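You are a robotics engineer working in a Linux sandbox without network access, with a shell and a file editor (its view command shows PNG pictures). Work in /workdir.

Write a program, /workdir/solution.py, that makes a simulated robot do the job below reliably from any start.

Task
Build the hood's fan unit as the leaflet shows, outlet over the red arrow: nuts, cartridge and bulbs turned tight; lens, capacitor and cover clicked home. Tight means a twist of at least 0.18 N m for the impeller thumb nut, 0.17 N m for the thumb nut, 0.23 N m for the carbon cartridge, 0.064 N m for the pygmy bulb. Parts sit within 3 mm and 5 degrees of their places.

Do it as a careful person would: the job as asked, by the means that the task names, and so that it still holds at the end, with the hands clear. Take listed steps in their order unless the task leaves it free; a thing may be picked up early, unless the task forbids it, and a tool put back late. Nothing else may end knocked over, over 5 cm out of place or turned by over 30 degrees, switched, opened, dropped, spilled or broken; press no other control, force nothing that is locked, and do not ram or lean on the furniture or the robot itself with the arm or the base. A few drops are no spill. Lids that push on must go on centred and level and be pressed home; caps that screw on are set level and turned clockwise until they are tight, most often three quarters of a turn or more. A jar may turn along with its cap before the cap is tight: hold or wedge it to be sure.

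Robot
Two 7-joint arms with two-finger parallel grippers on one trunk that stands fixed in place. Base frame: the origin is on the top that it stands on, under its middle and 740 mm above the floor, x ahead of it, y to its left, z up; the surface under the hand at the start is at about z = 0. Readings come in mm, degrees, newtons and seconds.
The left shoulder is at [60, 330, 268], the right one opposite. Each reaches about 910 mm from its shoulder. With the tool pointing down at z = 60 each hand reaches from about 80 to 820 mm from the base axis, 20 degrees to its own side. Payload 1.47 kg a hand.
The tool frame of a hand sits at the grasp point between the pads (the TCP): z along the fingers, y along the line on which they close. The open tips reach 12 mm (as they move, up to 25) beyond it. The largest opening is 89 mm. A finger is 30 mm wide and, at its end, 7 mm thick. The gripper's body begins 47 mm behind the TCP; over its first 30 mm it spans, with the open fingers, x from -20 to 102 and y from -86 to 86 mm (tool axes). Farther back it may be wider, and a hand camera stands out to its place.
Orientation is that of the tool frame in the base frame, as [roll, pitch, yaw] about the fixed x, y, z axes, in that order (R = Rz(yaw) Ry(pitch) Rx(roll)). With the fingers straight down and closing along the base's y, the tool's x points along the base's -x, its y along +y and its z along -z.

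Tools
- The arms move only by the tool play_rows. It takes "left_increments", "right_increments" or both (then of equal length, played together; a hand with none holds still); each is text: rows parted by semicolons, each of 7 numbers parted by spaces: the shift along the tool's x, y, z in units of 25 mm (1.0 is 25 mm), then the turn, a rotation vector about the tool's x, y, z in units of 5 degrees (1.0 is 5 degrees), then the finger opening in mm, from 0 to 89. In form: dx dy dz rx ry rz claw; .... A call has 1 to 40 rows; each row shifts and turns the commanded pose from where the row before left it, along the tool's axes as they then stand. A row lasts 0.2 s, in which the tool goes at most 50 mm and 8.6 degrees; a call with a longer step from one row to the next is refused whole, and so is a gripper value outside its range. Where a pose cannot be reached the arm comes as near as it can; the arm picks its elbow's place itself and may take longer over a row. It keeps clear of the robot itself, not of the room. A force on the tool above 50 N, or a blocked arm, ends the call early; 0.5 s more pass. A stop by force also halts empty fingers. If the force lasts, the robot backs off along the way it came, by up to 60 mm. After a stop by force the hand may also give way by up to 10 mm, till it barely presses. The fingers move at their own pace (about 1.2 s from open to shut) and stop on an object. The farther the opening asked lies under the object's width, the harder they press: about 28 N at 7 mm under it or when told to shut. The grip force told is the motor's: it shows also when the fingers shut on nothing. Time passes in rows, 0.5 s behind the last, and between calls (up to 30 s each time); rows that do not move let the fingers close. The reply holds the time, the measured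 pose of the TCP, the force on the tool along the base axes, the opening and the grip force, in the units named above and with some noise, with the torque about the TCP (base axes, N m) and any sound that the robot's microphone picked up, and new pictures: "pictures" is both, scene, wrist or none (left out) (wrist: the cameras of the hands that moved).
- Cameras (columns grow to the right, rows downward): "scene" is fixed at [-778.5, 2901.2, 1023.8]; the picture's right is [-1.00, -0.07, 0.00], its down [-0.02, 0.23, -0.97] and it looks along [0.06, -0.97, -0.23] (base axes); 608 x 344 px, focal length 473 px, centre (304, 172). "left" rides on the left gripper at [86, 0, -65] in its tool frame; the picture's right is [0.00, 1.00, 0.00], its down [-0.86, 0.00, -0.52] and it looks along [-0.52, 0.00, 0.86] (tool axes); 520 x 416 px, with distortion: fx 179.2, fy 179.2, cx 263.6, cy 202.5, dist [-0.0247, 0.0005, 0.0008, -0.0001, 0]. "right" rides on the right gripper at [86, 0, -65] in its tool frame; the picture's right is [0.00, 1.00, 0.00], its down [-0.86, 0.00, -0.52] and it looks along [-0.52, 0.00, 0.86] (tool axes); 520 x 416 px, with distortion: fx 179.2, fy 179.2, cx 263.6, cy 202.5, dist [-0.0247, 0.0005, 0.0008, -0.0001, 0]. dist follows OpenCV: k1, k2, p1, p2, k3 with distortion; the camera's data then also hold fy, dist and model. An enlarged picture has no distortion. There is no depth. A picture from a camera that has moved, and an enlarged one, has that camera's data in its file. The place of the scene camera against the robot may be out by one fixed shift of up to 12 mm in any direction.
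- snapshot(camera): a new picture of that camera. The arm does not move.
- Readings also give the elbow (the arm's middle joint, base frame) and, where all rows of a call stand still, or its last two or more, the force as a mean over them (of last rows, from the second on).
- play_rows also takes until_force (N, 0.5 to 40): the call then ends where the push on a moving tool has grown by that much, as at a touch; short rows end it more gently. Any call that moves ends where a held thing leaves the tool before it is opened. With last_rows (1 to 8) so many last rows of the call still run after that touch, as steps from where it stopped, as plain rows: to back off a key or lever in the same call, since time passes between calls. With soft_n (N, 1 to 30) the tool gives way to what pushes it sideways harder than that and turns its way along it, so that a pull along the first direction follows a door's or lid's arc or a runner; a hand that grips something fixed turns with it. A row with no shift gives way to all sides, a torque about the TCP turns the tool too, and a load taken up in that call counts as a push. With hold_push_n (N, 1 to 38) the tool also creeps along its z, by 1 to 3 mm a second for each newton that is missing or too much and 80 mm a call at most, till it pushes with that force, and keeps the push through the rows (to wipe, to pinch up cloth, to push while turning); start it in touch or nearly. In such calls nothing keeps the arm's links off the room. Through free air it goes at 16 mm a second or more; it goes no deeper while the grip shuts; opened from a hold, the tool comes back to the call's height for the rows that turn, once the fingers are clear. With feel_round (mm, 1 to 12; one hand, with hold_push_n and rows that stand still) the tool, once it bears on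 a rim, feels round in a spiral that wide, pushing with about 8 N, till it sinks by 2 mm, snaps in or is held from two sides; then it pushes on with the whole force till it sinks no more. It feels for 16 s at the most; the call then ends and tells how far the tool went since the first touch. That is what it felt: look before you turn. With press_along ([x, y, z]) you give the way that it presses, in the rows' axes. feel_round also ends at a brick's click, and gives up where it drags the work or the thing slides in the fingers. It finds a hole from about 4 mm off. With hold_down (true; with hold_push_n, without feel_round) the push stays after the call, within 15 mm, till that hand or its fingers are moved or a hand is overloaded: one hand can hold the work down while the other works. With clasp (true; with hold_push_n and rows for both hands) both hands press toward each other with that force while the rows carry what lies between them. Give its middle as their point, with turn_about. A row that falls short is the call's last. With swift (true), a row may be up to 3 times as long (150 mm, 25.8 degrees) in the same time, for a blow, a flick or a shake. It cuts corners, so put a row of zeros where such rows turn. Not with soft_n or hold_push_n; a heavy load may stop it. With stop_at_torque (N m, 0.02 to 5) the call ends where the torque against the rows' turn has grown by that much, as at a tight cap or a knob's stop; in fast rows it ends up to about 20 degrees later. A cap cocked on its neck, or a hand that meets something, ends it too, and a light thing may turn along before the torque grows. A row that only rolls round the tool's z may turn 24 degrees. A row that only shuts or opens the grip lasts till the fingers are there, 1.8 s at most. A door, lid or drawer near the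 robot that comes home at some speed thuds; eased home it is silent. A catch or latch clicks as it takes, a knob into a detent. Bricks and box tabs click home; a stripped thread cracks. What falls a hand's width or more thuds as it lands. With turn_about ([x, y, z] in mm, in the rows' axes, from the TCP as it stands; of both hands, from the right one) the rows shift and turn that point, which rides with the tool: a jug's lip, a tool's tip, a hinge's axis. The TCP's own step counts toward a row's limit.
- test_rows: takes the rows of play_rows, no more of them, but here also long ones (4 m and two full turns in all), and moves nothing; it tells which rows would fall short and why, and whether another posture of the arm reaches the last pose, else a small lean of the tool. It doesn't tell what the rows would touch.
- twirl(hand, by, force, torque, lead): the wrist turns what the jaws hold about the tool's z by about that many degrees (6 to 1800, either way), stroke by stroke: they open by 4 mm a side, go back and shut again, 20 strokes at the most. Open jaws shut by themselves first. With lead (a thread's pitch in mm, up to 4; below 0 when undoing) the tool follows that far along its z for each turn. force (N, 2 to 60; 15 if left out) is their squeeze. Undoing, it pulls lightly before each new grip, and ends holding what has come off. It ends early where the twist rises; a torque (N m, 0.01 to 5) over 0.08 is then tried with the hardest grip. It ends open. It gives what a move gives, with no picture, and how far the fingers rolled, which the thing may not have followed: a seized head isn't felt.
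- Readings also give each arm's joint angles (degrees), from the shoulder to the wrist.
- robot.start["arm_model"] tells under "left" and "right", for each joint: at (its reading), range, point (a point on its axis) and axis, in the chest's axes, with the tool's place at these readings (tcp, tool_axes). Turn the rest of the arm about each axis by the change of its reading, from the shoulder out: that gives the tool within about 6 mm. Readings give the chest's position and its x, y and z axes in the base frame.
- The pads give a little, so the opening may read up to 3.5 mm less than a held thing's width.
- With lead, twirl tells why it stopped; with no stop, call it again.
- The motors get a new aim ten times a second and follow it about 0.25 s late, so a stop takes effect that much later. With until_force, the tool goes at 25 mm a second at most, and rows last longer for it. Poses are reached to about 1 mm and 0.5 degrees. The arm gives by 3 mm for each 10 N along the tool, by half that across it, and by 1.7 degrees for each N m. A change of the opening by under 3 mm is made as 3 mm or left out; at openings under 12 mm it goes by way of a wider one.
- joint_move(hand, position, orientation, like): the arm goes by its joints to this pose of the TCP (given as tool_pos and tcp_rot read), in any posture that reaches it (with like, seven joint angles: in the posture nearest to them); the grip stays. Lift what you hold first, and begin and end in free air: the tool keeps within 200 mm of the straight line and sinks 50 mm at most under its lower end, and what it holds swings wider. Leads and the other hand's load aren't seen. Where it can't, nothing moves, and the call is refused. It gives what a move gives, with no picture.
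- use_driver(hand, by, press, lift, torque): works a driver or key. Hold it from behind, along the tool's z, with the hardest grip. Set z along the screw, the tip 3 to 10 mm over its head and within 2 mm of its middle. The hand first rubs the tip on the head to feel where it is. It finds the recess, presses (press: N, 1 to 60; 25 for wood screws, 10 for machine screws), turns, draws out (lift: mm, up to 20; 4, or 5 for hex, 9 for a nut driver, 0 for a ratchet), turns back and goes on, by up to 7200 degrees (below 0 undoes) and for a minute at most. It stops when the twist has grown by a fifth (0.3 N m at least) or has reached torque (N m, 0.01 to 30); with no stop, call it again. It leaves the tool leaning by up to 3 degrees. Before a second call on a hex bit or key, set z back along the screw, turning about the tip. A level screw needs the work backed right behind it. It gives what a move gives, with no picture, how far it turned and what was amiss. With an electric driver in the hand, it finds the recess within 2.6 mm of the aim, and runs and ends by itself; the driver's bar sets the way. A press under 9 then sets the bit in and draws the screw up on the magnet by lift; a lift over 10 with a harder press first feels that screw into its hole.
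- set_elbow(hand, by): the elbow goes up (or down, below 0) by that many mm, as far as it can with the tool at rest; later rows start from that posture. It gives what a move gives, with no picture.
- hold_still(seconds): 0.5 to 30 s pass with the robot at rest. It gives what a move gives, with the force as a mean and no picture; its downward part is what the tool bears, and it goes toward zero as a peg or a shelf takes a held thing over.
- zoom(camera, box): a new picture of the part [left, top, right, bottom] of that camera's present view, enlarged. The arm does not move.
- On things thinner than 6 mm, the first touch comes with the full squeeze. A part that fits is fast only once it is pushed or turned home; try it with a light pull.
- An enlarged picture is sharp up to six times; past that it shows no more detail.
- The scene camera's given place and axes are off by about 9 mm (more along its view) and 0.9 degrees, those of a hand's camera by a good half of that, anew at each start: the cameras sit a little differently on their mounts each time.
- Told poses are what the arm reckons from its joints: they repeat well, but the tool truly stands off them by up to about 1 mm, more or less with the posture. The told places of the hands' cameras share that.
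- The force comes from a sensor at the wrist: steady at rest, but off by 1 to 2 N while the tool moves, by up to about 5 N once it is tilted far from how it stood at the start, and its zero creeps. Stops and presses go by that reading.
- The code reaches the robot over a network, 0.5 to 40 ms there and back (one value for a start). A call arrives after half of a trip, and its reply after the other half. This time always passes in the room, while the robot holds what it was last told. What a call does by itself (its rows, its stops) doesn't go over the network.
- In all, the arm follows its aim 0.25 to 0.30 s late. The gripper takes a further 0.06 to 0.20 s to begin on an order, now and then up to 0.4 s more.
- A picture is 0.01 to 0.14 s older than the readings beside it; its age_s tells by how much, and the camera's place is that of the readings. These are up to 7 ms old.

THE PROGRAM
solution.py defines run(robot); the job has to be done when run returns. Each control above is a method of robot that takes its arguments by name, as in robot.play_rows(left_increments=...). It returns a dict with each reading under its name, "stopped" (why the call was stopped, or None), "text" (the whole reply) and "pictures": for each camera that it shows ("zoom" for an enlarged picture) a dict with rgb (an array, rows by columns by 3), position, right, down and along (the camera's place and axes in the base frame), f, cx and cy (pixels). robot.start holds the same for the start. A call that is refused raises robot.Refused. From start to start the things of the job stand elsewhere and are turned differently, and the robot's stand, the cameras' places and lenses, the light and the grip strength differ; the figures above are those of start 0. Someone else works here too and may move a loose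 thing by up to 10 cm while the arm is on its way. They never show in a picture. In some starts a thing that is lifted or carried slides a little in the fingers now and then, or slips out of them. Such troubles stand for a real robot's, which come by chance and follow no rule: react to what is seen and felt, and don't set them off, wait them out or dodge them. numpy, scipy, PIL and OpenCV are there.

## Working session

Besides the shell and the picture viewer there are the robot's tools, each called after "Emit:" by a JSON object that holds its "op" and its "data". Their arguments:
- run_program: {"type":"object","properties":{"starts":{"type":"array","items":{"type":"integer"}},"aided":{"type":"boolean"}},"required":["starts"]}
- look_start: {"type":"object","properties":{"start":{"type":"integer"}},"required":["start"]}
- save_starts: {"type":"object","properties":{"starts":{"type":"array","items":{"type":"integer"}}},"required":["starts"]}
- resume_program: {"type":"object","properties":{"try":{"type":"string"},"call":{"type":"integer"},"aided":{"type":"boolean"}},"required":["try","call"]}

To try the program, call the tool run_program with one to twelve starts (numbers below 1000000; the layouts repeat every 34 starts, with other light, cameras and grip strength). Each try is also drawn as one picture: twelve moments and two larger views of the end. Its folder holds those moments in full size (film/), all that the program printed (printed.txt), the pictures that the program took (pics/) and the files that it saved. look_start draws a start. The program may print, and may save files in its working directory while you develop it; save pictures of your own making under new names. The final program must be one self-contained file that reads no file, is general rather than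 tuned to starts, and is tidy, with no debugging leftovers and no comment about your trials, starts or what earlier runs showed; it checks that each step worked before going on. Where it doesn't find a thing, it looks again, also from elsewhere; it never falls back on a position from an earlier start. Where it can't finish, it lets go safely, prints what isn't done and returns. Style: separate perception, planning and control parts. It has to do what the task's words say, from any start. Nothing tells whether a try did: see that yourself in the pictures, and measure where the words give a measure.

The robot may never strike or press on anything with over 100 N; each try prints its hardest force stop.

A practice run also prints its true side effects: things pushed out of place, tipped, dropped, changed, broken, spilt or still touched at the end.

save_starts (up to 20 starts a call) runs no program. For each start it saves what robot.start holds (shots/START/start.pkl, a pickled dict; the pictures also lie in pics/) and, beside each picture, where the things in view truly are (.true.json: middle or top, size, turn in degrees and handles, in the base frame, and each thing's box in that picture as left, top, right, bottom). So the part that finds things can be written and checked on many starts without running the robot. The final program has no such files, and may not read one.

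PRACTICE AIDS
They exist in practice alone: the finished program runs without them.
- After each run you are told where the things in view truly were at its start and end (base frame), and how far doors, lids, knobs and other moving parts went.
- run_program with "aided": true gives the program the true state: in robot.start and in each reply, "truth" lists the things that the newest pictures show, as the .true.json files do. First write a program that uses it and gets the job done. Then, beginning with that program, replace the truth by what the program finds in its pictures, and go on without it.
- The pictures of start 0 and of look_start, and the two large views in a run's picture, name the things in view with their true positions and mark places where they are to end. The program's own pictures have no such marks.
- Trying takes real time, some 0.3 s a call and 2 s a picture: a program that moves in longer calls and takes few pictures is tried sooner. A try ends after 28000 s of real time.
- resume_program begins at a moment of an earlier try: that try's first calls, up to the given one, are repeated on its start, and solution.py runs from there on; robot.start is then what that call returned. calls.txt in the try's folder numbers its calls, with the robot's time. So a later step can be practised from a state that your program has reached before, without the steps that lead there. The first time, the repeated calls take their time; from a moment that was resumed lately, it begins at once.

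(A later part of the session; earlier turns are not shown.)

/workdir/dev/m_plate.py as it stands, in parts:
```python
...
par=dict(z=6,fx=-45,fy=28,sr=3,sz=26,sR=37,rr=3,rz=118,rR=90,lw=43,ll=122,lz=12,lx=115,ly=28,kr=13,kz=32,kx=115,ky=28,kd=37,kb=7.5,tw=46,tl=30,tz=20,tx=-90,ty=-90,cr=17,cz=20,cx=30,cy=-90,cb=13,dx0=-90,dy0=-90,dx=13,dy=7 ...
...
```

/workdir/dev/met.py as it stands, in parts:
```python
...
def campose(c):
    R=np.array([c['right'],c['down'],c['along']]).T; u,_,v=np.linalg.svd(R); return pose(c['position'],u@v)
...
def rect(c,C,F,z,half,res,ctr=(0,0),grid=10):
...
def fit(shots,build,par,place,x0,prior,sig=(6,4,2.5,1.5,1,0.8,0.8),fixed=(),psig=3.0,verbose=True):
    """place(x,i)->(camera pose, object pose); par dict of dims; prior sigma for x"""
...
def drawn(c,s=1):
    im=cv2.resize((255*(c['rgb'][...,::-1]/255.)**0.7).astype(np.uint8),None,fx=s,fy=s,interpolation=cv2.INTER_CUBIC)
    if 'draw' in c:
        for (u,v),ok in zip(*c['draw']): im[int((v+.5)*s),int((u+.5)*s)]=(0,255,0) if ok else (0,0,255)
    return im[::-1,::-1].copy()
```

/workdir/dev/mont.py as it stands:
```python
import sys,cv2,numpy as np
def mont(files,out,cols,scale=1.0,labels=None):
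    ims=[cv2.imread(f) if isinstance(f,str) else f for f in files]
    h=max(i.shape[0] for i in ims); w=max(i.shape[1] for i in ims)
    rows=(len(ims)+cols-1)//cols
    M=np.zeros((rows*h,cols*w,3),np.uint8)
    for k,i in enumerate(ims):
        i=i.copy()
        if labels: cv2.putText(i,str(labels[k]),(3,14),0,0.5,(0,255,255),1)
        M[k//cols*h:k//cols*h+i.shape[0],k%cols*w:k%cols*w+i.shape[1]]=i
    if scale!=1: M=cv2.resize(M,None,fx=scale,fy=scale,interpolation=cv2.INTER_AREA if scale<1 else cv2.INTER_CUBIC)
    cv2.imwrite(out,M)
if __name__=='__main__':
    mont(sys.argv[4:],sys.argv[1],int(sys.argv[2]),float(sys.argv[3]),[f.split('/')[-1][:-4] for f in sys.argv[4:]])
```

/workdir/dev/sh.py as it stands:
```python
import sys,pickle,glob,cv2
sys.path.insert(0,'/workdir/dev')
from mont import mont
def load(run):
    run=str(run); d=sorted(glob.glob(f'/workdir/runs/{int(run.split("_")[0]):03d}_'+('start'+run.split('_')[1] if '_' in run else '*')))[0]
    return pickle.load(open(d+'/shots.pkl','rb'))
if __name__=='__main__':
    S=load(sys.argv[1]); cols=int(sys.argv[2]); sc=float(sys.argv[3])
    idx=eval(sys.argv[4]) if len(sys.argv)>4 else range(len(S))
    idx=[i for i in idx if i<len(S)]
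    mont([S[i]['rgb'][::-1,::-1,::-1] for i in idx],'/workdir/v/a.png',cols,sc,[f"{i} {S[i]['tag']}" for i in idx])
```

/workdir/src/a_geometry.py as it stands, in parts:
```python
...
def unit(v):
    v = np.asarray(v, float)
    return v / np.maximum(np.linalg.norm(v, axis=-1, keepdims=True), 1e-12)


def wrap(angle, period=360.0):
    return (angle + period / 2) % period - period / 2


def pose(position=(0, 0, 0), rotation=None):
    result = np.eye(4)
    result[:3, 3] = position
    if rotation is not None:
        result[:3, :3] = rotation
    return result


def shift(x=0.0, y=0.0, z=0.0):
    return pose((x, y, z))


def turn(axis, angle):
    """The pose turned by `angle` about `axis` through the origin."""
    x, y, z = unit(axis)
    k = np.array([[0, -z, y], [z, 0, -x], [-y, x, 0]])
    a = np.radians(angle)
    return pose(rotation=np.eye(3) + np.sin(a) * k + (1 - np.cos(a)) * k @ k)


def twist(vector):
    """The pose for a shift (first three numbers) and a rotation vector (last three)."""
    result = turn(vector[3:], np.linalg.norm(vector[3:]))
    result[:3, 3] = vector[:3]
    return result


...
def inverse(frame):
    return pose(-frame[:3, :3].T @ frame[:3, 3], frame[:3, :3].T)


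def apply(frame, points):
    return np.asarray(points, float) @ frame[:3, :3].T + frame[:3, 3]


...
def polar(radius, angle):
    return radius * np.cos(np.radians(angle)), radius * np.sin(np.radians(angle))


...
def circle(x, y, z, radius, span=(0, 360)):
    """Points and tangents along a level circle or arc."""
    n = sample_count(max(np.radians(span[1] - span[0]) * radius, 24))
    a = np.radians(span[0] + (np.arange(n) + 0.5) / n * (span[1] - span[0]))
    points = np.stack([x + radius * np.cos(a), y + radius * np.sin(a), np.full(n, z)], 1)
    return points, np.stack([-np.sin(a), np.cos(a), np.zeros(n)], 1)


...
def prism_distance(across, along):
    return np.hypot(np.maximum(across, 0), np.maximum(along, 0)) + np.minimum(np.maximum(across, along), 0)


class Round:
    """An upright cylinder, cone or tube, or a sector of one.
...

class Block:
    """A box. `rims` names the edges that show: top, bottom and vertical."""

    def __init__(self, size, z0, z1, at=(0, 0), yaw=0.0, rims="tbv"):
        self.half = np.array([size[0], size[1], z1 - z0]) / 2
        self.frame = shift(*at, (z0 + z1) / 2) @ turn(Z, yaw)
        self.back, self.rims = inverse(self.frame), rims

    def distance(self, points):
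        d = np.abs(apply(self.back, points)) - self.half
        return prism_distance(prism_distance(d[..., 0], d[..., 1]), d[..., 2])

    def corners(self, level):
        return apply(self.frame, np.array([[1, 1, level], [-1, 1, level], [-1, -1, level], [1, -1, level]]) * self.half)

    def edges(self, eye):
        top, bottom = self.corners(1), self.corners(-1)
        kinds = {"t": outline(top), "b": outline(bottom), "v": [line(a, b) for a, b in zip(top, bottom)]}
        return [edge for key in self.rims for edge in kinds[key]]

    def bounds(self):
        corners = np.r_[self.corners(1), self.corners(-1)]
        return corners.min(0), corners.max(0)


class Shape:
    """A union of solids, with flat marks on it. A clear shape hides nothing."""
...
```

View /workdir/v/a.png

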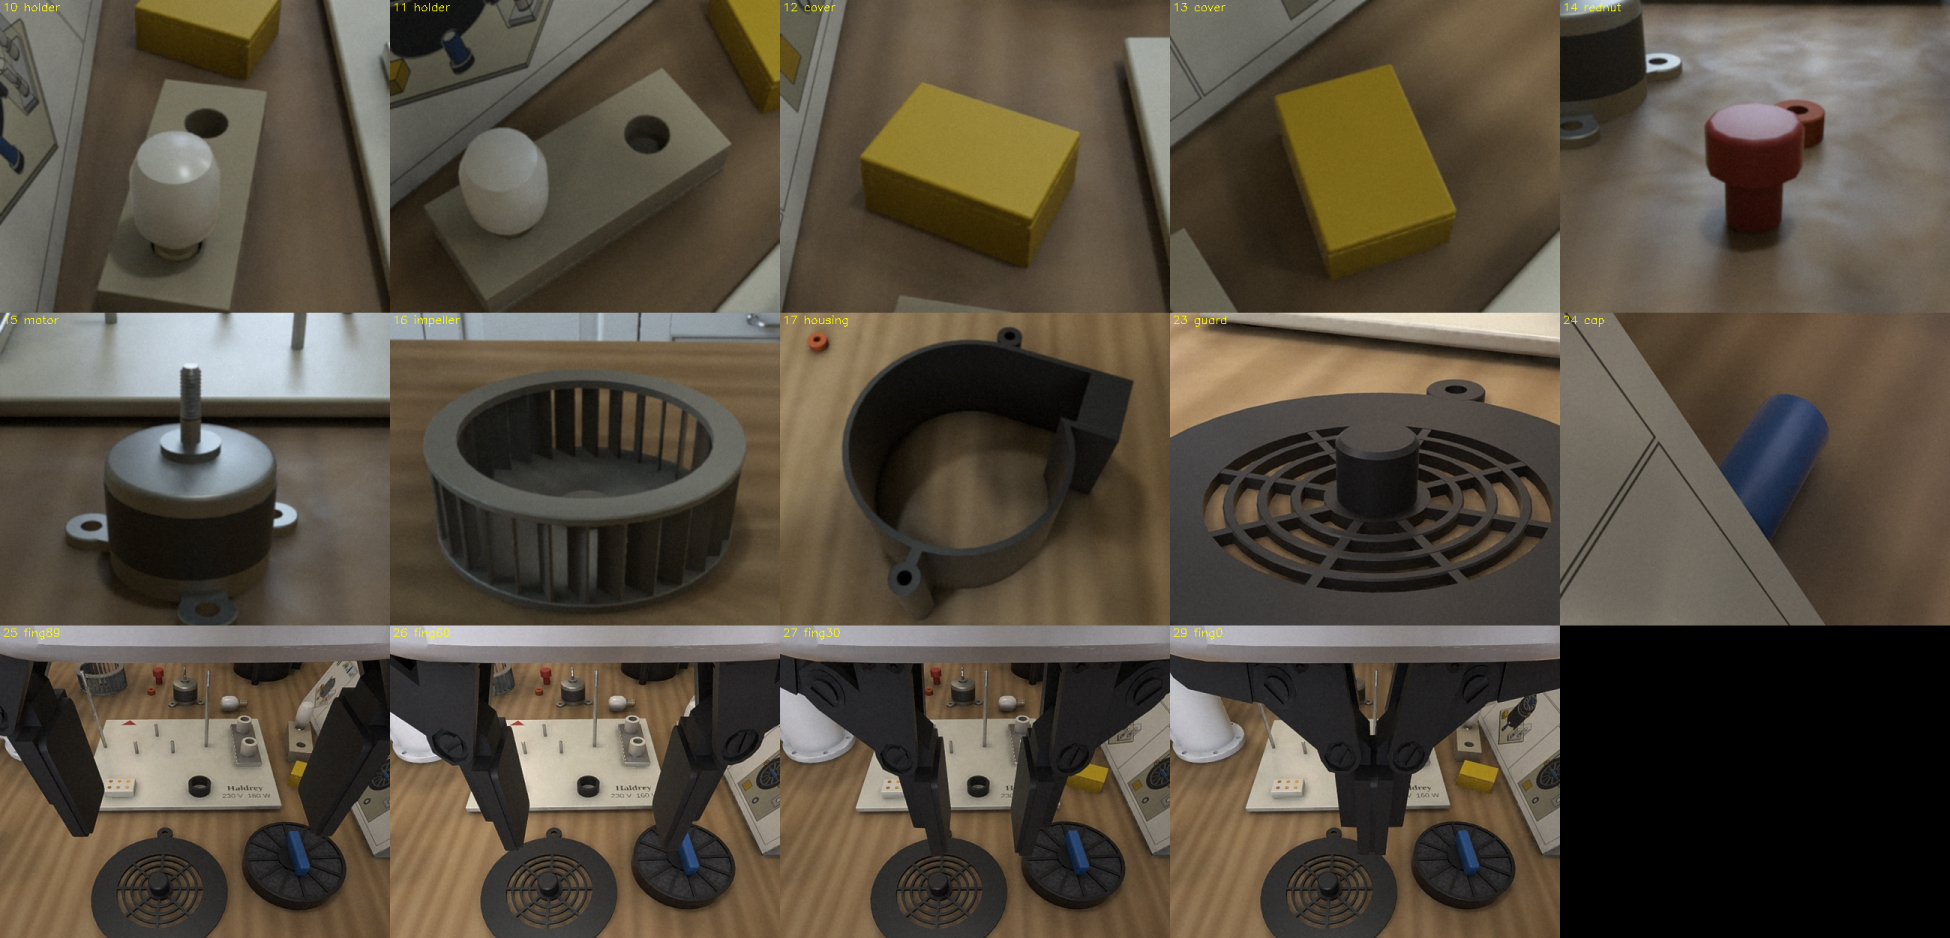

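```bash
cd /workdir/dev; export OMP_NUM_THREADS=1; cat > m_cal.py <<'E'
from met import *
from m_plate import build,par
import pickle
S=load('7')
par.update(z=8,fx=-45,fy=28,sR=36,rR=89,lw=41,ll=121,lz=16,lx=112,ly=28,kr=12.4,kz=36,kx=112,ky=28,kd=35,kb=7.5,tw=45,tl=29,tz=19.3,cr=16.7,cz=22,cb=13,dz=20.5,dr=2.85,ax=-102,aw=15,ay0=102.5,ay1=121)
out={}
for h in('left','right'):
    A=[c for c in S if c['tag']=='plate' and c['hand']==h]
    for c in A: print(h,apply(inverse(pose(*c['pose'])),c['position']),c['pose'][1].T@c['along'],c['pose'][1].T@c['right'],c['q'])
    def place(x,i): return campose(A[i])@twist(x[:6]),shift(321+x[6],269+x[7],x[9])@turn(Z,1+x[8])
    x,p=fit(A,build,par,place,np.zeros(10),[5,5,5,.6,.6,.6,1,1,1,3],sig=(10,10,8,8,6,6,4,4,2,2,1,1,0.7,0.7),fixed=list(par)); print(x)
    def place2(x,i): return campose(A[i])@twist(x[10+i*6:16+i*6])@twist(x[:6]),shift(321+x[6],269+x[7],x[9])@turn(Z,1+x[8])
    y,p=fit(A,build,par,place2,np.r_[x,np.zeros(6*len(A))],[5,5,5,.6,.6,.6,1,1,1,3]+[.5,.5,.5,.03,.03,.03]*len(A),sig=(2,1.5,1,1,0.7,0.7),fixed=list(par)); print(y[:10])
    for i,c in enumerate(A):
        C=campose(c); print('resid (base)',C[:3,:3]@y[10+6*i:13+6*i],y[13+6*i:16+6*i],'told cam - nominal',c['position']-apply(pose(*c['pose']),[86,0,-65]))
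    out[h]=y[:6]
pickle.dump(out,open('cal0.pkl','wb'))
E
python3 m_cal.py
```

```text
left [ 85.69  -0.36 -64.95] [-0.52  0.    0.86] [ 0.  1. -0.] [13.7, -42.3, 0.4, 145.1, 0.2, 77.2, -75.7]
left [ 85.62   0.14 -64.85] [-0.52  0.    0.86] [0. 1. 0.] [34.0, -50.9, -0.8, 155.5, -0.3, 75.4, -101.3]
left [ 86.08  -0.61 -64.75] [-0.52  0.    0.86] [-0.  1. -0.] [20.1, -23.1, 1.2, 138.4, 0.4, 64.9, -24.0]
left [ 86.71  -0.69 -64.65] [-0.52  0.    0.86] [-0.  1. -0.] [10.1, -28.8, 0.7, 140.0, 0.1, 68.8, 10.8]
left [ 86.79  -0.41 -65.25] [-0.52  0.    0.86] [ 0.  1. -0.] [-2.7, -28.3, 1.4, 142.4, 0.9, 65.9, 42.9]
left [ 86.71   0.19 -65.15] [-0.52 -0.    0.86] [0. 1. 0.] [11.9, -42.6, 0.3, 145.2, 0.1, 77.6, 102.1]
left [ 86.44   0.85 -64.85] [-0.52 -0.    0.86] [0. 1. 0.] [-2.0, -61.4, 0.2, 159.7, 0.2, 81.6, 133.1]
left [ 86.94   0.35 -64.97] [-0.52  0.    0.86] [0. 1. 0.] [-36.6, -25.6, -0.7, 143.8, 15.2, 74.0, 47.2]
left [ 85.55  -0.37 -64.75] [-0.52 -0.    0.86] [0. 1. 0.] [48.2, -15.1, -0.6, 131.8, -9.9, 73.9, -38.5]
left [ 86.9    0.35 -65.  ] [-0.52  0.    0.86] [0. 1. 0.] [-10.2, -41.9, 0.6, 133.4, 0.4, 88.4, 80.1]
inl [0.87 0.86 0.83 0.89 0.89 0.84 0.88 0.83 0.84 0.88]
{}
[-1.08  3.84  0.49  0.06  0.11 -0.4   0.91  0.06 -0.09  3.02]
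inl [0.87 0.85 0.84 0.89 0.88 0.84 0.88 0.83 0.84 0.88]
{}
[-1.    4.06  0.13  0.06  0.09 -0.36  0.9   0.03 -0.13  3.45]
resid (base) [ 0.11  0.05 -0.07] [-0.   -0.   -0.02] told cam - nominal [ 0.36  0.31 -0.05]
resid (base) [ 0.01 -0.08  0.02] [-0.01  0.   -0.02] told cam - nominal [ 0.17  0.37 -0.15]
resid (base) [-0.17 -0.08 -0.02] [ 0.   -0.01 -0.  ] told cam - nominal [ 0.49  0.37 -0.25]
resid (base) [ 0.01  0.15 -0.2 ] [ 0.01  0.01 -0.02] told cam - nominal [ 0.71  0.69 -0.35]
resid (base) [ 0.12  0.01 -0.23] [-0.01  0.02 -0.01] told cam - nominal [0.27 0.85 0.25]
resid (base) [ 0.08 -0.02 -0.06] [-0.   -0.01  0.04] told cam - nominal [0.19 0.71 0.15]
resid (base) [-0.17 -0.14 -0.01] [-0.01  0.   -0.  ] told cam - nominal [ 0.29  0.91 -0.15]
resid (base) [0.15 0.12 0.38] [ 0.01 -0.02  0.04] told cam - nominal [ 0.34  0.88 -0.34]
resid (base) [-0.1  -0.02  0.21] [ 0.   -0.   -0.01] told cam - nominal [ 0.37  0.5  -0.14]
resid (base) [-0.04  0.01 -0.03] [ 0.   -0.    0.02] told cam - nominal [0.35 0.9  0.  ]
right [ 86.71   0.26 -65.05] [-0.52  0.    0.86] [ 0.  1. -0.] [65.2, 39.8, 2.0, 53.1, -1.3, 87.2, 156.9]
right [ 86.8   -0.21 -65.05] [-0.52 -0.    0.86] [-0.  1.  0.] [71.8, 21.4, 0.3, 87.8, -0.1, 70.9, -137.8]
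right [ 86.32   0.49 -65.2 ] [-0.52  0.    0.86] [ 0.  1. -0.] [58.2, 31.3, 0.1, 73.0, 0.1, 75.6, 103.2]
right [ 86.25   0.23 -65.15] [-0.52 -0.    0.86] [-0.  1.  0.] [57.7, -4.4, -2.6, 123.2, 9.9, 50.2, 139.5]
inl [0.93 0.96 0.95 0.92]
{}
[ 2.06  3.02 -0.09  0.03  0.17  0.07  0.71 -0.26 -0.01  5.61]
inl [0.93 0.96 0.94 0.92]
{}
[ 2.77  2.79  0.13  0.02  0.05  0.16  0.68 -0.32 -0.15  5.26]
resid (base) [0.09 0.03 0.08] [-0.01 -0.01 -0.01] told cam - nominal [-0.26 -0.71  0.05]
resid (base) [ 0.01 -0.04 -0.04] [-0.01 -0.01 -0.01] told cam - nominal [-0.59 -0.59  0.05]
resid (base) [ 0.06 -0.04  0.02] [-0.    0.    0.02] told cam - nominal [-0.12 -0.57  0.2 ]
resid (base) [-0.15  0.06 -0.05] [0.02 0.01 0.  ] told cam - nominal [-0.23 -0.28  0.09]
```

```bash
cd /workdir/dev; export OMP_NUM_THREADS=1; cat > m_parts.py <<'E'
from met import *
import pickle
cal=pickle.load(open('cal0.pkl','rb'))
S=load('6_0')+load('7'); DZ={'left':3.45,'right':5.26}
def C_(c): return shift(0,0,-DZ[c['hand']])@campose(c)@twist(cal[c['hand']])
def go(tags,build,par,xy,yaw,fixed=(),pre=turn(Z,0),sig=(3,3,2,2,1.5,1,1,0.7,0.7,0.5,0.5),zp=2,yp=1):
    A=[c for c in S if c['tag'] in tags]
    def place(x,i): return C_(A[i]),shift(xy[0]+x[0],xy[1]+x[1],x[2])@turn(Z,yaw+x[3])@pre
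    x,p=fit(A,build,par,place,np.zeros(4),[3,3,zp,yp],sig=(5,4,3,3),fixed=list(par),verbose=False)
    x,p=fit(A,build,par,place,x,[3,3,zp,yp],sig=sig,fixed=fixed); print(tags,x)
    return [drawn(c) for c in A]
def tube(p): return Shape([Round(p['r'],0,p['h'],bore=p['b'])])
def rednut(p): return Shape([Round(p['r0'],0,p['z1'],rims='b'),Round(p['r'],p['z1'],p['h'])])
def motor(p):
    s=[Round(p['r'],0,p['h'],rims='b'),Round(p['cr'],p['h'],p['cz']),Round(p['sr'],p['cz'],60,rims='b')]
    for a in(90,210,330): s.append(Round(p['lr'],p['l0'],p['l1'],polar(p['lR'],a),bore=p['lb'],rims='tT'))
    return Shape(s,[circle(0,0,p['b0'],p['r']+.1),circle(0,0,p['b1'],p['r']+.1)])
def impeller(p): return Shape([Round(p['r'],p['z1'],p['h'],bore=p['ri']),Round(p['r0'],0,p['z0'],rims='b'),Round(p['r']-2,0,p['z1'],bore=p['ri']+1,rims=''),Round(p['hr'],p['z0'],p['hz'],bore=p['hb'])])
def guard(p):
    s=[Round(p['r'],0,p['t'],bore=p['ri'],rims='tT'),Round(p['br'],0,p['h'],rims='t')]+[Round(p['lr'],0,p['t'],(d*p['R'],0),bore=p['lb'],rims='tT') for d in(-1,1)]
    return Shape(s)
def cart(p): return Shape([Round(p['r'],0,p['t']),Block((p['l'],p['w']),p['t'],p['h'],rims='tv')],[circle(0,0,p['t'],p['ri'])])
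def box(p): return Shape([Block((p['l'],p['w']),0,p['h'])])
def holder(p): return Shape([Block((p['l'],p['w']),0,p['h'])],[circle(-p['d'],0,p['h'],p['b'])])
def bulb(p): return Shape([Round(p['r0'],p['z0'],p['z1'],rims=''),Round(p['r1'],p['z1'],p['z2'],top=p['r'],rims='b'),Round(p['r'],p['z2'],p['z3'],rims=''),Round(p['r'],p['z3'],p['z4'],top=p['r4'],rims='t')])
if __name__=='__main__':
    ims=[]
    ims+=go(['rubber grommet'],tube,dict(r=8.7,h=9,b=3.5),(222,667),0)
    ims+=go(['impeller thumb nut','rednut'],rednut,dict(r0=7.5,z1=15,r=12.8,h=27),(258,585),0)
    ims+=go(['fan motor','motor'],motor,dict(r=24,h=36,cr=9,cz=39,sr=3,lr=8.5,l0=9,l1=12,lR=36,lb=3.6,b0=9,b1=29),(322,510),9-180*0)
    ims+=go(['impeller'],impeller,dict(r=55,z1=33,h=36,ri=43,r0=55,z0=3,hr=11,hz=8,hb=3.5),(127,575),0)
    ims+=go(['fan guard','guard'],guard,dict(r=82,t=4,ri=51,br=11,h=21,lr=11,R=89,lb=4),(304,10),-90)
    ims+=go(['carbon cartridge'],cart,dict(r=59,t=22,l=56,w=12,h=40,ri=55),(467,43),-88)
    ims+=go(['thumb nut','nut'],lambda p:Shape([Round(p['r'],p['z'],p['h'],bore=p['b'])]),dict(r=12,z=4,h=17,b=3.2),(272,-199),0,zp=.01)
    ims+=go(['cover'],box,dict(l=54,w=38,h=22),(527,212),155)
    ims+=go(['holder'],holder,dict(l=100,w=40,h=20,d=28,b=7.5),(533,316),-100+180)
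    ims+=go(['pygmy bulb'],bulb,dict(r0=6.8,z0=4,z1=22,r1=8,z2=30,r=13,z3=47,z4=54,r4=9),(427,454),0,pre=shift(28.5,0,13)@turn(Y,-90))
    mont(ims[:12],'/workdir/v/a.png',4,0.95);mont(ims[12:],'/workdir/v/b.png',5,0.75)
E
python3 m_parts.py
```

```text
inl [1. 1.]
{'r': (8.93, 0.06), 'h': (8.47, 0.34), 'b': (3.51, 0.08)}
['rubber grommet'] [ 0.12  0.83 -3.42 -0.  ]
inl [0.9  0.98 0.96]
{'r0': (7.81, 0.07), 'z1': (15.94, 0.27), 'r': (12.7, 0.05), 'h': (26.84, 0.23)}
['impeller thumb nut', 'rednut'] [ 0.42  0.91 -3.73  0.  ]
inl [0.21 0.21 0.26 0.63]
{'r': (25.37, 0.06), 'h': (36.44, 0.36), 'cr': (5.98, 0.1), 'cz': (36.87, 0.34), 'sr': (2.73, 0.06), 'lr': (6.77, 0.08), 'l0': (9.0, 3.0), 'l1': (9.56, 0.33), 'lR': (34.76, 0.07), 'lb': (3.21, 0.07), 'b0': (10.57, 0.37), 'b1': (30.23, 0.36)}
['fan motor', 'motor'] [ 1.57 -5.31 -2.66 -0.53]
inl [0.98 0.96 0.74]
{'r': (54.97, 0.06), 'z1': (31.99, 0.53), 'h': (34.0, 0.42), 'ri': (43.79, 0.07), 'r0': (53.73, 0.25), 'z0': (1.82, 0.57), 'hr': (10.55, 0.05), 'hz': (6.33, 0.44), 'hb': (3.49, 0.08)}
['impeller'] [ 0.06  0.71 -1.97  0.  ]
inl [0.75 0.91 0.93]
{'r': (81.8, 0.06), 't': (3.91, 1.46), 'ri': (51.81, 0.07), 'br': (11.88, 0.05), 'h': (20.54, 1.46), 'lr': (10.91, 0.04), 'R': (88.9, 0.1), 'lb': (4.06, 0.07)}
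['fan guard', 'guard'] [ 0.54 -0.01 -3.73 -0.06]
inl [0.88 0.85]
{'r': (60.16, 0.06), 't': (21.66, 0.42), 'l': (55.7, 0.13), 'w': (12.11, 0.09), 'h': (38.37, 0.4), 'ri': (55.69, 0.1)}
['carbon cartridge'] [ 0.68 -0.63 -3.54  0.16]
inl [1.   0.99 0.99]
{'r': (12.54, 0.05), 'z': (1.4, 0.18), 'h': (12.81, 0.09), 'b': (3.22, 0.07)}
['thumb nut', 'nut'] [ 0.65 -0.14 -0.    0.  ]
inl [0.99 0.99]
{'l': (53.08, 0.11), 'w': (37.22, 0.1), 'h': (21.48, 0.21)}
['cover'] [ 0.31  1.2  -3.05 -0.42]
inl [0.87 0.88]
{'l': (99.88, 0.14), 'w': (39.73, 0.11), 'h': (18.06, 0.43), 'd': (28.06, 0.16), 'b': (7.85, 0.1)}
['holder'] [ 0.55  1.12 -1.75  0.3 ]
inl [0.89 0.83]
{'r0': (5.87, 0.07), 'z0': (4.0, 3.0), 'z1': (21.71, 1.35), 'r1': (7.5, 0.15), 'z2': (29.62, 1.35), 'r': (12.99, 0.05), 'z3': (47.01, 1.37), 'z4': (54.15, 1.35), 'r4': (10.34, 0.12)}
['pygmy bulb'] [ 0.36  1.31 -4.58  1.26]
```

View /workdir/v/a.png

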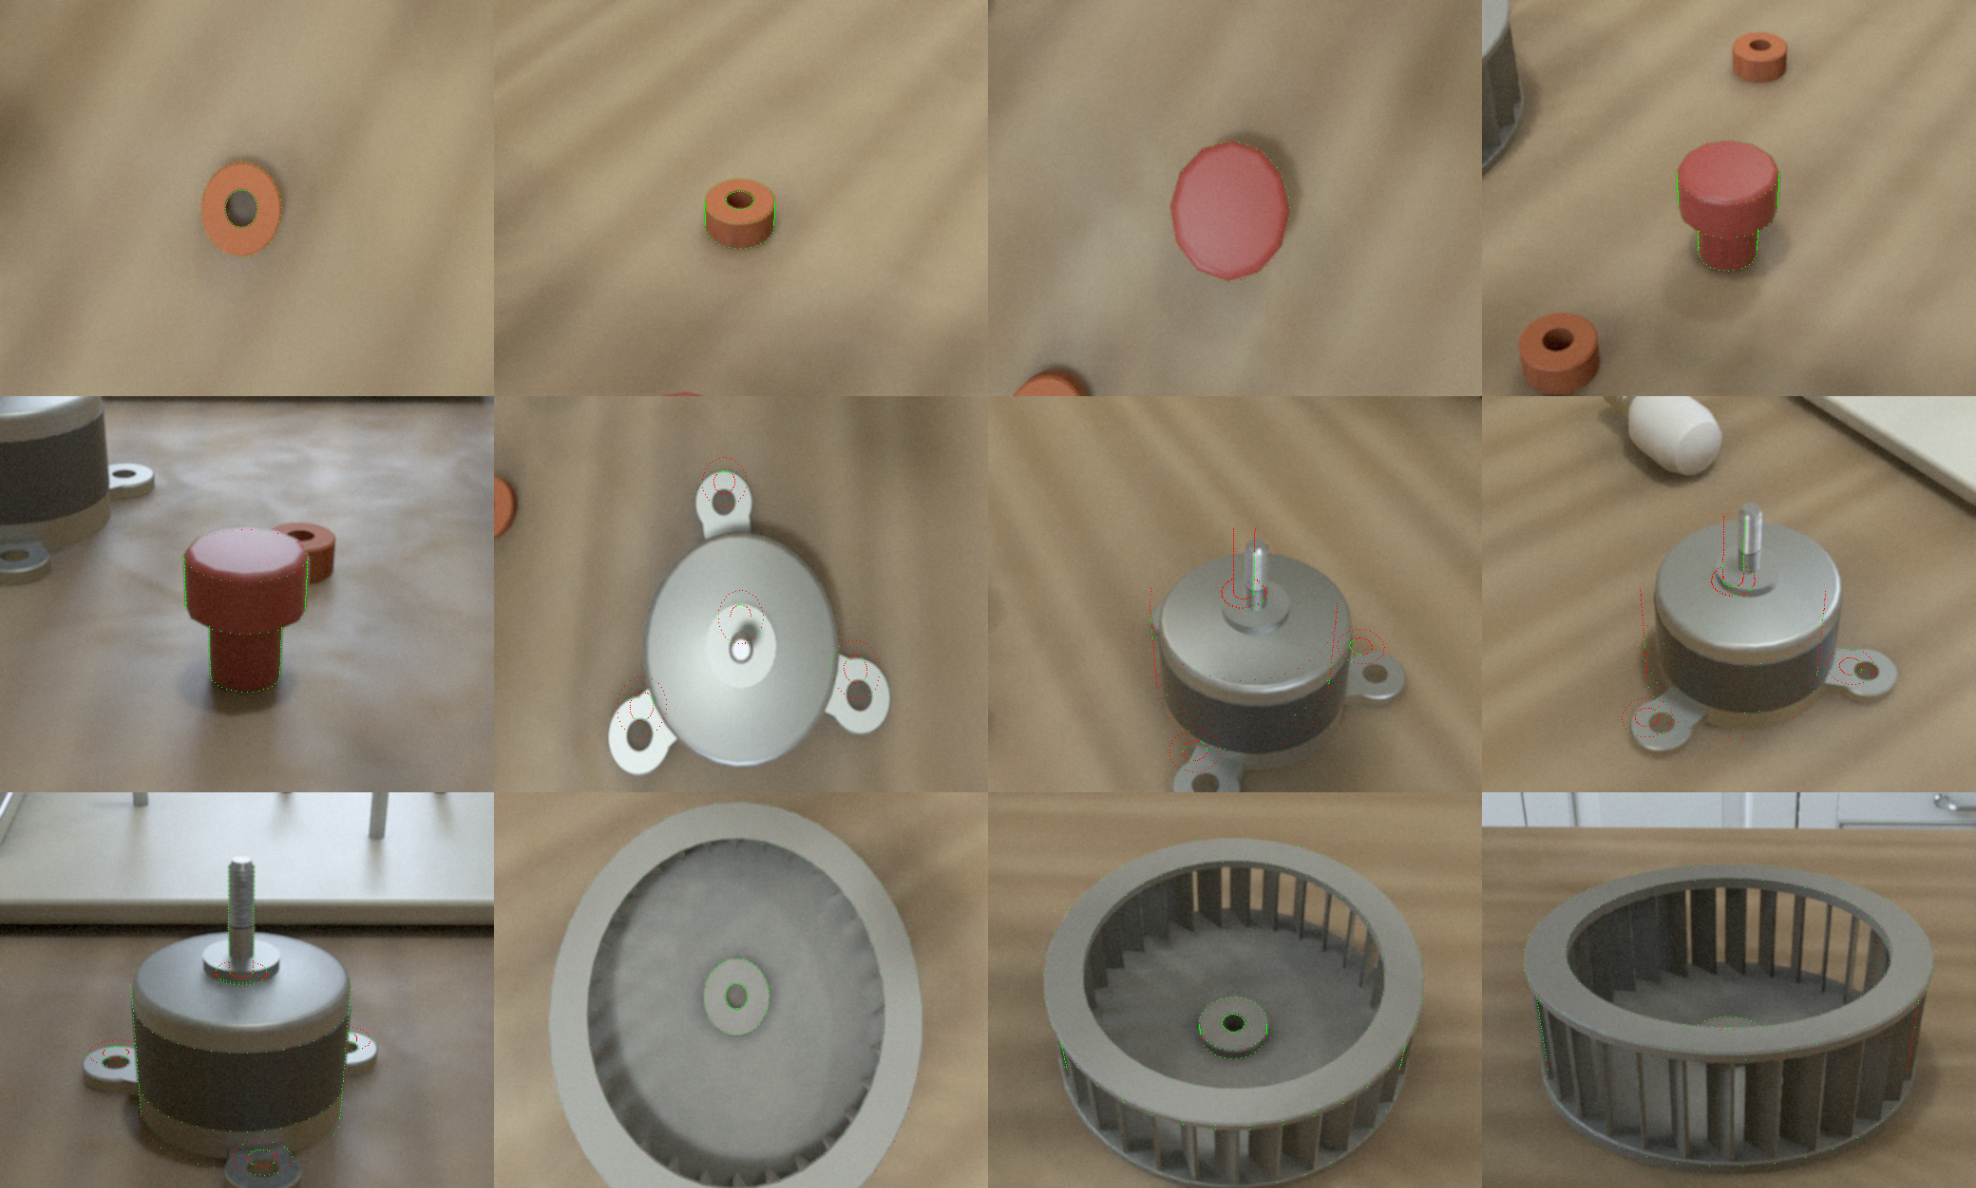

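```bash
cd /workdir/dev; export OMP_NUM_THREADS=1; sed -i "s/DZ={'left':3.45,'right':5.26}/DZ={'left':-0.55,'right':1.26}/" m_parts.py; cat > m2.py <<'E'
from m_parts import *
ims=[]
ims+=go(['fan motor','motor'],motor,dict(r=25,h=36,cr=9,cz=39,sr=3,lr=8.5,l0=9,l1=12,lR=36,lb=3.6,b0=9,b1=29),(323.4,498.5),9,zp=0.01)
go(['rubber grommet'],tube,dict(r=8.7,h=9,b=3.5),(222,667),0,zp=.01)
go(['impeller thumb nut','rednut'],rednut,dict(r0=7.5,z1=15,r=12.8,h=27),(258,585),0,zp=.01)
go(['impeller'],impeller,dict(r=55,z1=33,h=36,ri=43,r0=55,z0=3,hr=11,hz=8,hb=3.5),(127,575),0,zp=.01)
go(['fan guard','guard'],guard,dict(r=82,t=4,ri=51,br=11,h=21,lr=11,R=89,lb=4),(304,10),-90,zp=.01)
go(['carbon cartridge'],cart,dict(r=59,t=22,l=56,w=12,h=40,ri=55),(467,43),-88,zp=.01)
ims+=go(['thumb nut','nut'],lambda p:Shape([Round(p['r'],p['z'],p['h'],bore=p['b'])]),dict(r=12,z=4,h=17,b=3.2),(272,-199),0,zp=.01)[1:]
ims+=go(['pygmy bulb'],bulb,dict(r0=6.8,z0=4,z1=22,r1=8,z2=30,r=13,z3=47,z4=54,r4=9),(427,454),0,pre=shift(28.5,0,13)@turn(Y,-90),zp=1)
mont(ims,'/workdir/v/a.png',4,0.8)
H=[c for c in S if c['tag'] in('fan housing','housing')]
F=shift(524,665)@turn(Z,-110)
mont([rect(c,C_(c),F,90,110,0.28) for c in (H[1],H[3])],'/workdir/v/b.png',2)
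E
python3 m2.py
```

```text
inl [0.86 0.57 0.6  0.58]
{'r': (26.13, 0.05), 'h': (36.69, 0.16), 'cr': (9.02, 0.06), 'cz': (39.35, 0.1), 'sr': (1.75, 0.05), 'lr': (8.49, 0.06), 'l0': (9.0, 3.0), 'l1': (10.91, 0.09), 'lR': (35.21, 0.05), 'lb': (3.48, 0.05), 'b0': (8.45, 0.21), 'b1': (28.67, 0.18)}
['fan motor', 'motor'] [ 0.27  0.2  -0.   -0.34]
inl [1.   0.98]
{'r': (8.9, 0.06), 'h': (9.02, 0.16), 'b': (3.51, 0.08)}
['rubber grommet'] [ 0.1   0.86  0.   -0.  ]
inl [0.9  0.97 0.95]
{'r0': (7.79, 0.07), 'z1': (16.21, 0.19), 'r': (12.7, 0.05), 'h': (27.1, 0.12)}
['impeller thumb nut', 'rednut'] [0.42 0.92 0.   0.  ]
inl [0.96 0.95 0.77]
{'r': (54.96, 0.06), 'z1': (33.45, 0.24), 'h': (36.04, 0.1), 'ri': (43.8, 0.08), 'r0': (54.08, 0.06), 'z0': (3.77, 0.4), 'hr': (10.54, 0.05), 'hz': (8.35, 0.15), 'hb': (3.49, 0.08)}
['impeller'] [ 0.06  0.82 -0.    0.  ]
inl [0.72 0.91 0.93]
{'r': (81.81, 0.06), 't': (4.17, 0.08), 'ri': (51.82, 0.07), 'br': (11.88, 0.05), 'h': (20.81, 0.14), 'lr': (10.91, 0.04), 'R': (88.9, 0.1), 'lb': (4.06, 0.07)}
['fan guard', 'guard'] [ 0.54 -0.    0.   -0.06]
inl [0.88 0.9 ]
{'r': (60.13, 0.06), 't': (22.14, 0.16), 'l': (55.75, 0.12), 'w': (12.12, 0.09), 'h': (38.76, 0.12), 'ri': (55.71, 0.1)}
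['carbon cartridge'] [ 0.68 -0.62  0.    0.17]
inl [1.   0.99 0.99]
{'r': (12.53, 0.05), 'z': (5.37, 0.18), 'h': (16.79, 0.09), 'b': (3.23, 0.07)}
['thumb nut', 'nut'] [ 0.65 -0.12 -0.   -0.  ]
inl [0.89 0.83]
{'r0': (5.88, 0.07), 'z0': (4.0, 3.0), 'z1': (21.71, 1.35), 'r1': (7.5, 0.15), 'z2': (29.62, 1.35), 'r': (12.99, 0.05), 'z3': (47.01, 1.37), 'z4': (54.15, 1.35), 'r4': (10.33, 0.12)}
['pygmy bulb'] [ 0.36  1.31 -0.58  1.26]
```

View /workdir/v/a.png

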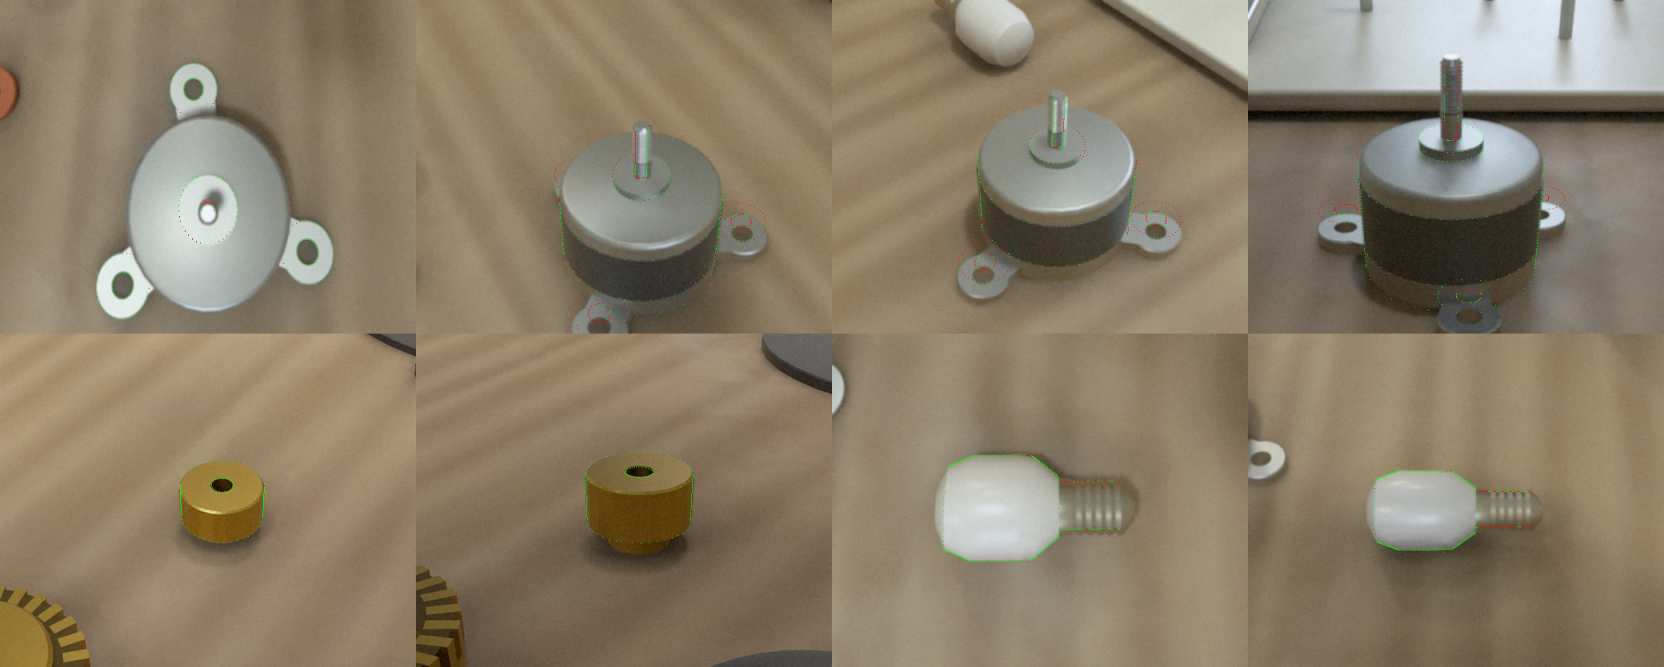

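View /workdir/v/b.png

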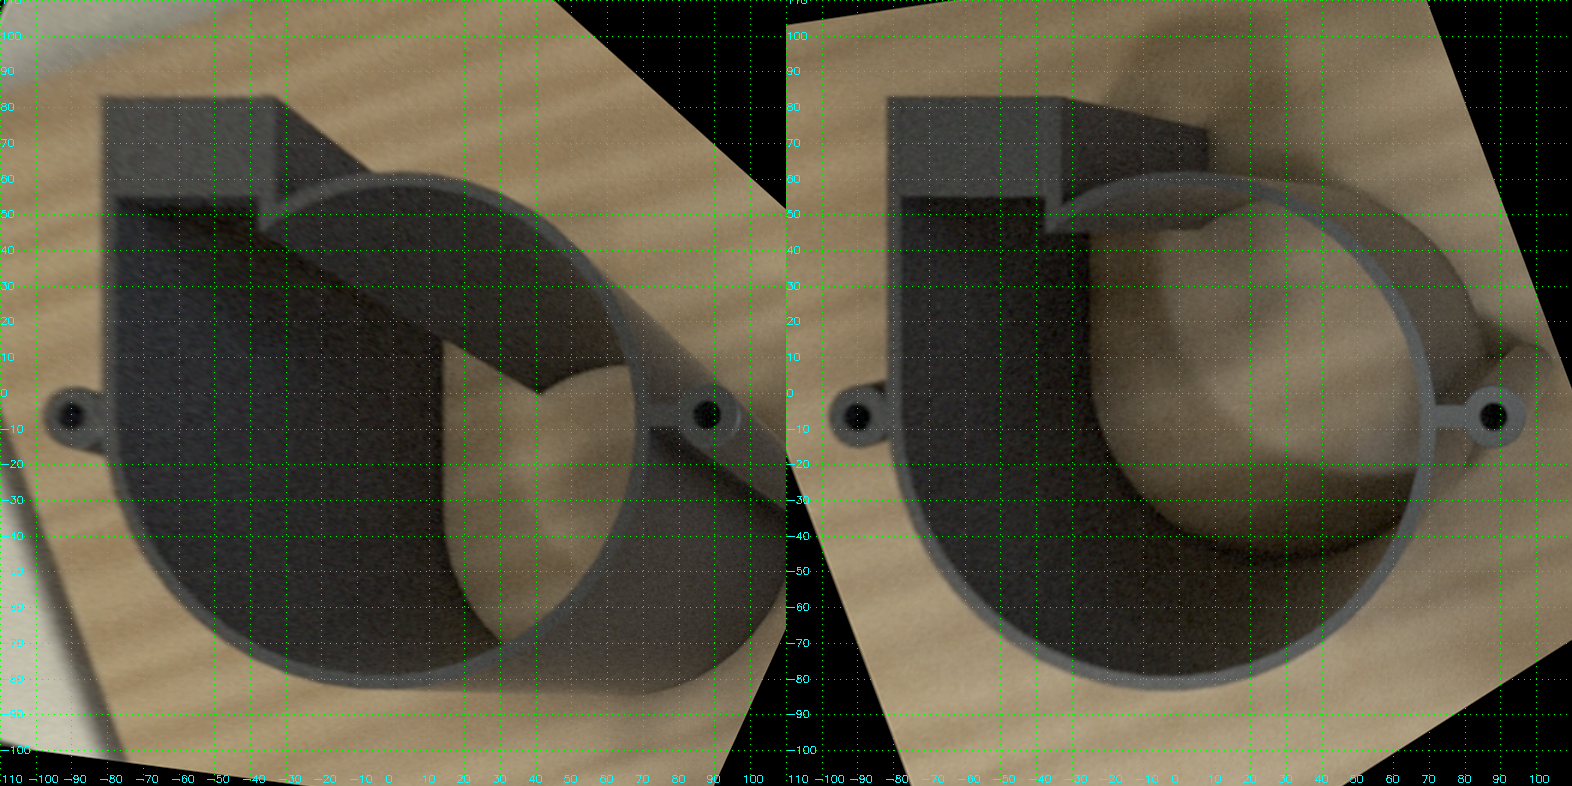

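```bash
cd /workdir/dev; export OMP_NUM_THREADS=1; python3 - <<'E'
import re
s=open('/workdir/src/a_geometry.py').read()
s=s.replace('''class Block:''','''class Scroll:
    """An upright wall whose outer radius changes evenly with the angle."""

    def __init__(self, span, radii, thickness, height):
        self.span, self.radii, self.thickness, self.height = span, radii, thickness, height

    def radius(self, angle):
        return np.interp(angle, self.span, self.radii)

    def distance(self, points):
        r, middle = np.hypot(points[..., 0], points[..., 1]), np.mean(self.span)
        off = wrap(np.degrees(np.arctan2(points[..., 1], points[..., 0])) - middle)
        across = np.abs(r - self.radius(middle + off) + self.thickness / 2) - self.thickness / 2
        beyond = r * np.sin(np.radians(np.clip(np.abs(off) - np.ptp(self.span) / 2, -90, 90)))
        return prism_distance(np.maximum(across, beyond), np.abs(points[..., 2] - self.height / 2) - self.height / 2)

    def edges(self, eye):
        angles, found = np.linspace(*self.span, 130), []
        for inset, z in itertools.product((0, self.thickness), (0, self.height)):
            points = np.stack([*polar(self.radius(angles) - inset, angles), np.full(len(angles), z)], 1)
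            found.append((points, unit(np.gradient(points, axis=0))))
        return found

    def bounds(self):
        r = max(self.radii)
        return [-r, -r, 0], [r, r, self.height]


class Block:''')
open('/workdir/src/a_geometry.py','w').write(s)
E
cat > m3.py <<'E'
from m_parts import *
ims=[]
def motor(p):
    s=[Round(p['r'],0,p['h'],rims='b'),Round(p['cr'],p['h'],p['cz']),Round(3,p['cz'],60,rims='b')]
    for a in(90,210,330): s.append(Round(p['lr'],0,p['l1'],polar(p['lR'],a),bore=p['lb'],rims='tT'))
    return Shape(s,[circle(0,0,p['b0'],p['r']+.1),circle(0,0,p['b1'],p['r']+.1)])
ims+=go(['fan motor','motor'],motor,dict(r=26,h=36,cr=9,cz=39,lr=8.5,l1=3.5,lR=36,lb=3.6,b0=9,b1=29),(323.4,498.5),9,zp=0.01)[2:]
def housing(p):
    h=90
    s=[Scroll((-180,p['a1']),(p['r0'],p['r1']),p['t'],h),Block((p['t'],p['L']),0,h,(-p['r0']+p['t']/2,p['L']/2),rims='tb'),
       Block((p['t'],p['L']-p['y0']),0,h,(p['x0'],(p['L']+p['y0'])/2)),Block((p['x0']+p['t']/2+p['r0'],p['L']-p['y1']),87,h,((p['x0']+p['t']/2-p['r0'])/2,(p['L']+p['y1'])/2),rims='t')]
    s+=[Round(p['lr'],0,h,(d*89,0),bore=p['lb']) for d in(-1,1)]
    return Shape(s)
c=apply(shift(524,665)@turn(Z,-110),[-1,-6.3,0])
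ims+=go(['fan housing','housing'],housing,dict(a1=122,r0=81,r1=66.5,t=4,L=89.5,y0=51,x0=-34,y1=61.5,lr=8.7,lb=3.8),c[:2],-110,zp=0.01,fixed=['a1','y0'])
def lens(p): return Shape([Block((p['w'],p['l']),0,p['h'])],clear=True)
ims+=go(['lamp lens'],lens,dict(w=50,l=130,h=76),(483,-139),-114,pre=shift(-38,0,25)@turn(Y,90),zp=0.01)
ims+=go(['capacitor','cap'],lambda p:Shape([Round(p['r'],0,p['h'])]),dict(r=12.5,h=52),(629,2),85,pre=shift(-26,0,12.5)@turn(Y,90),zp=0.01)
mont(ims,'/workdir/v/a.png',4,0.8)
ims=[]
for c in S:
    if c['tag'] in('fing89','fing60','fing30'):
        w=float(c['tag'][4:]); Tl=campose(c)@inverse(pose([86,0,-65],np.array([[0,1,0],[-.856,0,-.517],[-.517,0,.856]]).T))
        F=Tl@pose((0,0,0),np.array([[1,0,0],[0,0,-1],[0,1,0]]).T)
        ims.append(rect(c,shift(0,0,1.26)@C_(c),F,min(w,88.8)/2,40,0.13,grid=5))
mont(ims,'/workdir/v/b.png',3)
E
python3 m3.py
```

```text
inl [0.92 0.76 0.77 0.69]
{'r': (26.14, 0.05), 'h': (36.62, 0.16), 'cr': (9.04, 0.06), 'cz': (39.5, 0.1), 'lr': (8.75, 0.05), 'l1': (3.5, 3.0), 'lR': (35.99, 0.05), 'lb': (3.58, 0.04), 'b0': (8.39, 0.19), 'b1': (28.6, 0.18)}
['fan motor', 'motor'] [ 0.38  0.06  0.01 -0.31]
inl [0.75 0.68 0.73 0.79]
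{'r0': (80.9, 0.04), 'r1': (66.84, 0.06), 't': (3.96, 0.03), 'L': (89.52, 0.05), 'x0': (-34.22, 0.05), 'y1': (61.36, 0.08), 'lr': (8.65, 0.04), 'lb': (3.59, 0.05)}
['fan housing', 'housing'] [ 0.01 -0.05  0.    0.01]
inl [0.67 0.6  0.68]
{'w': (45.64, 0.13), 'l': (130.52, 0.06), 'h': (74.51, 0.1)}
['lamp lens'] [-0.32 -1.87  0.   -0.31]
inl [0.88 0.69]
{'r': (12.39, 0.06), 'h': (49.77, 0.31)}
['capacitor', 'cap'] [ 0.51  0.55 -0.    0.25]
```

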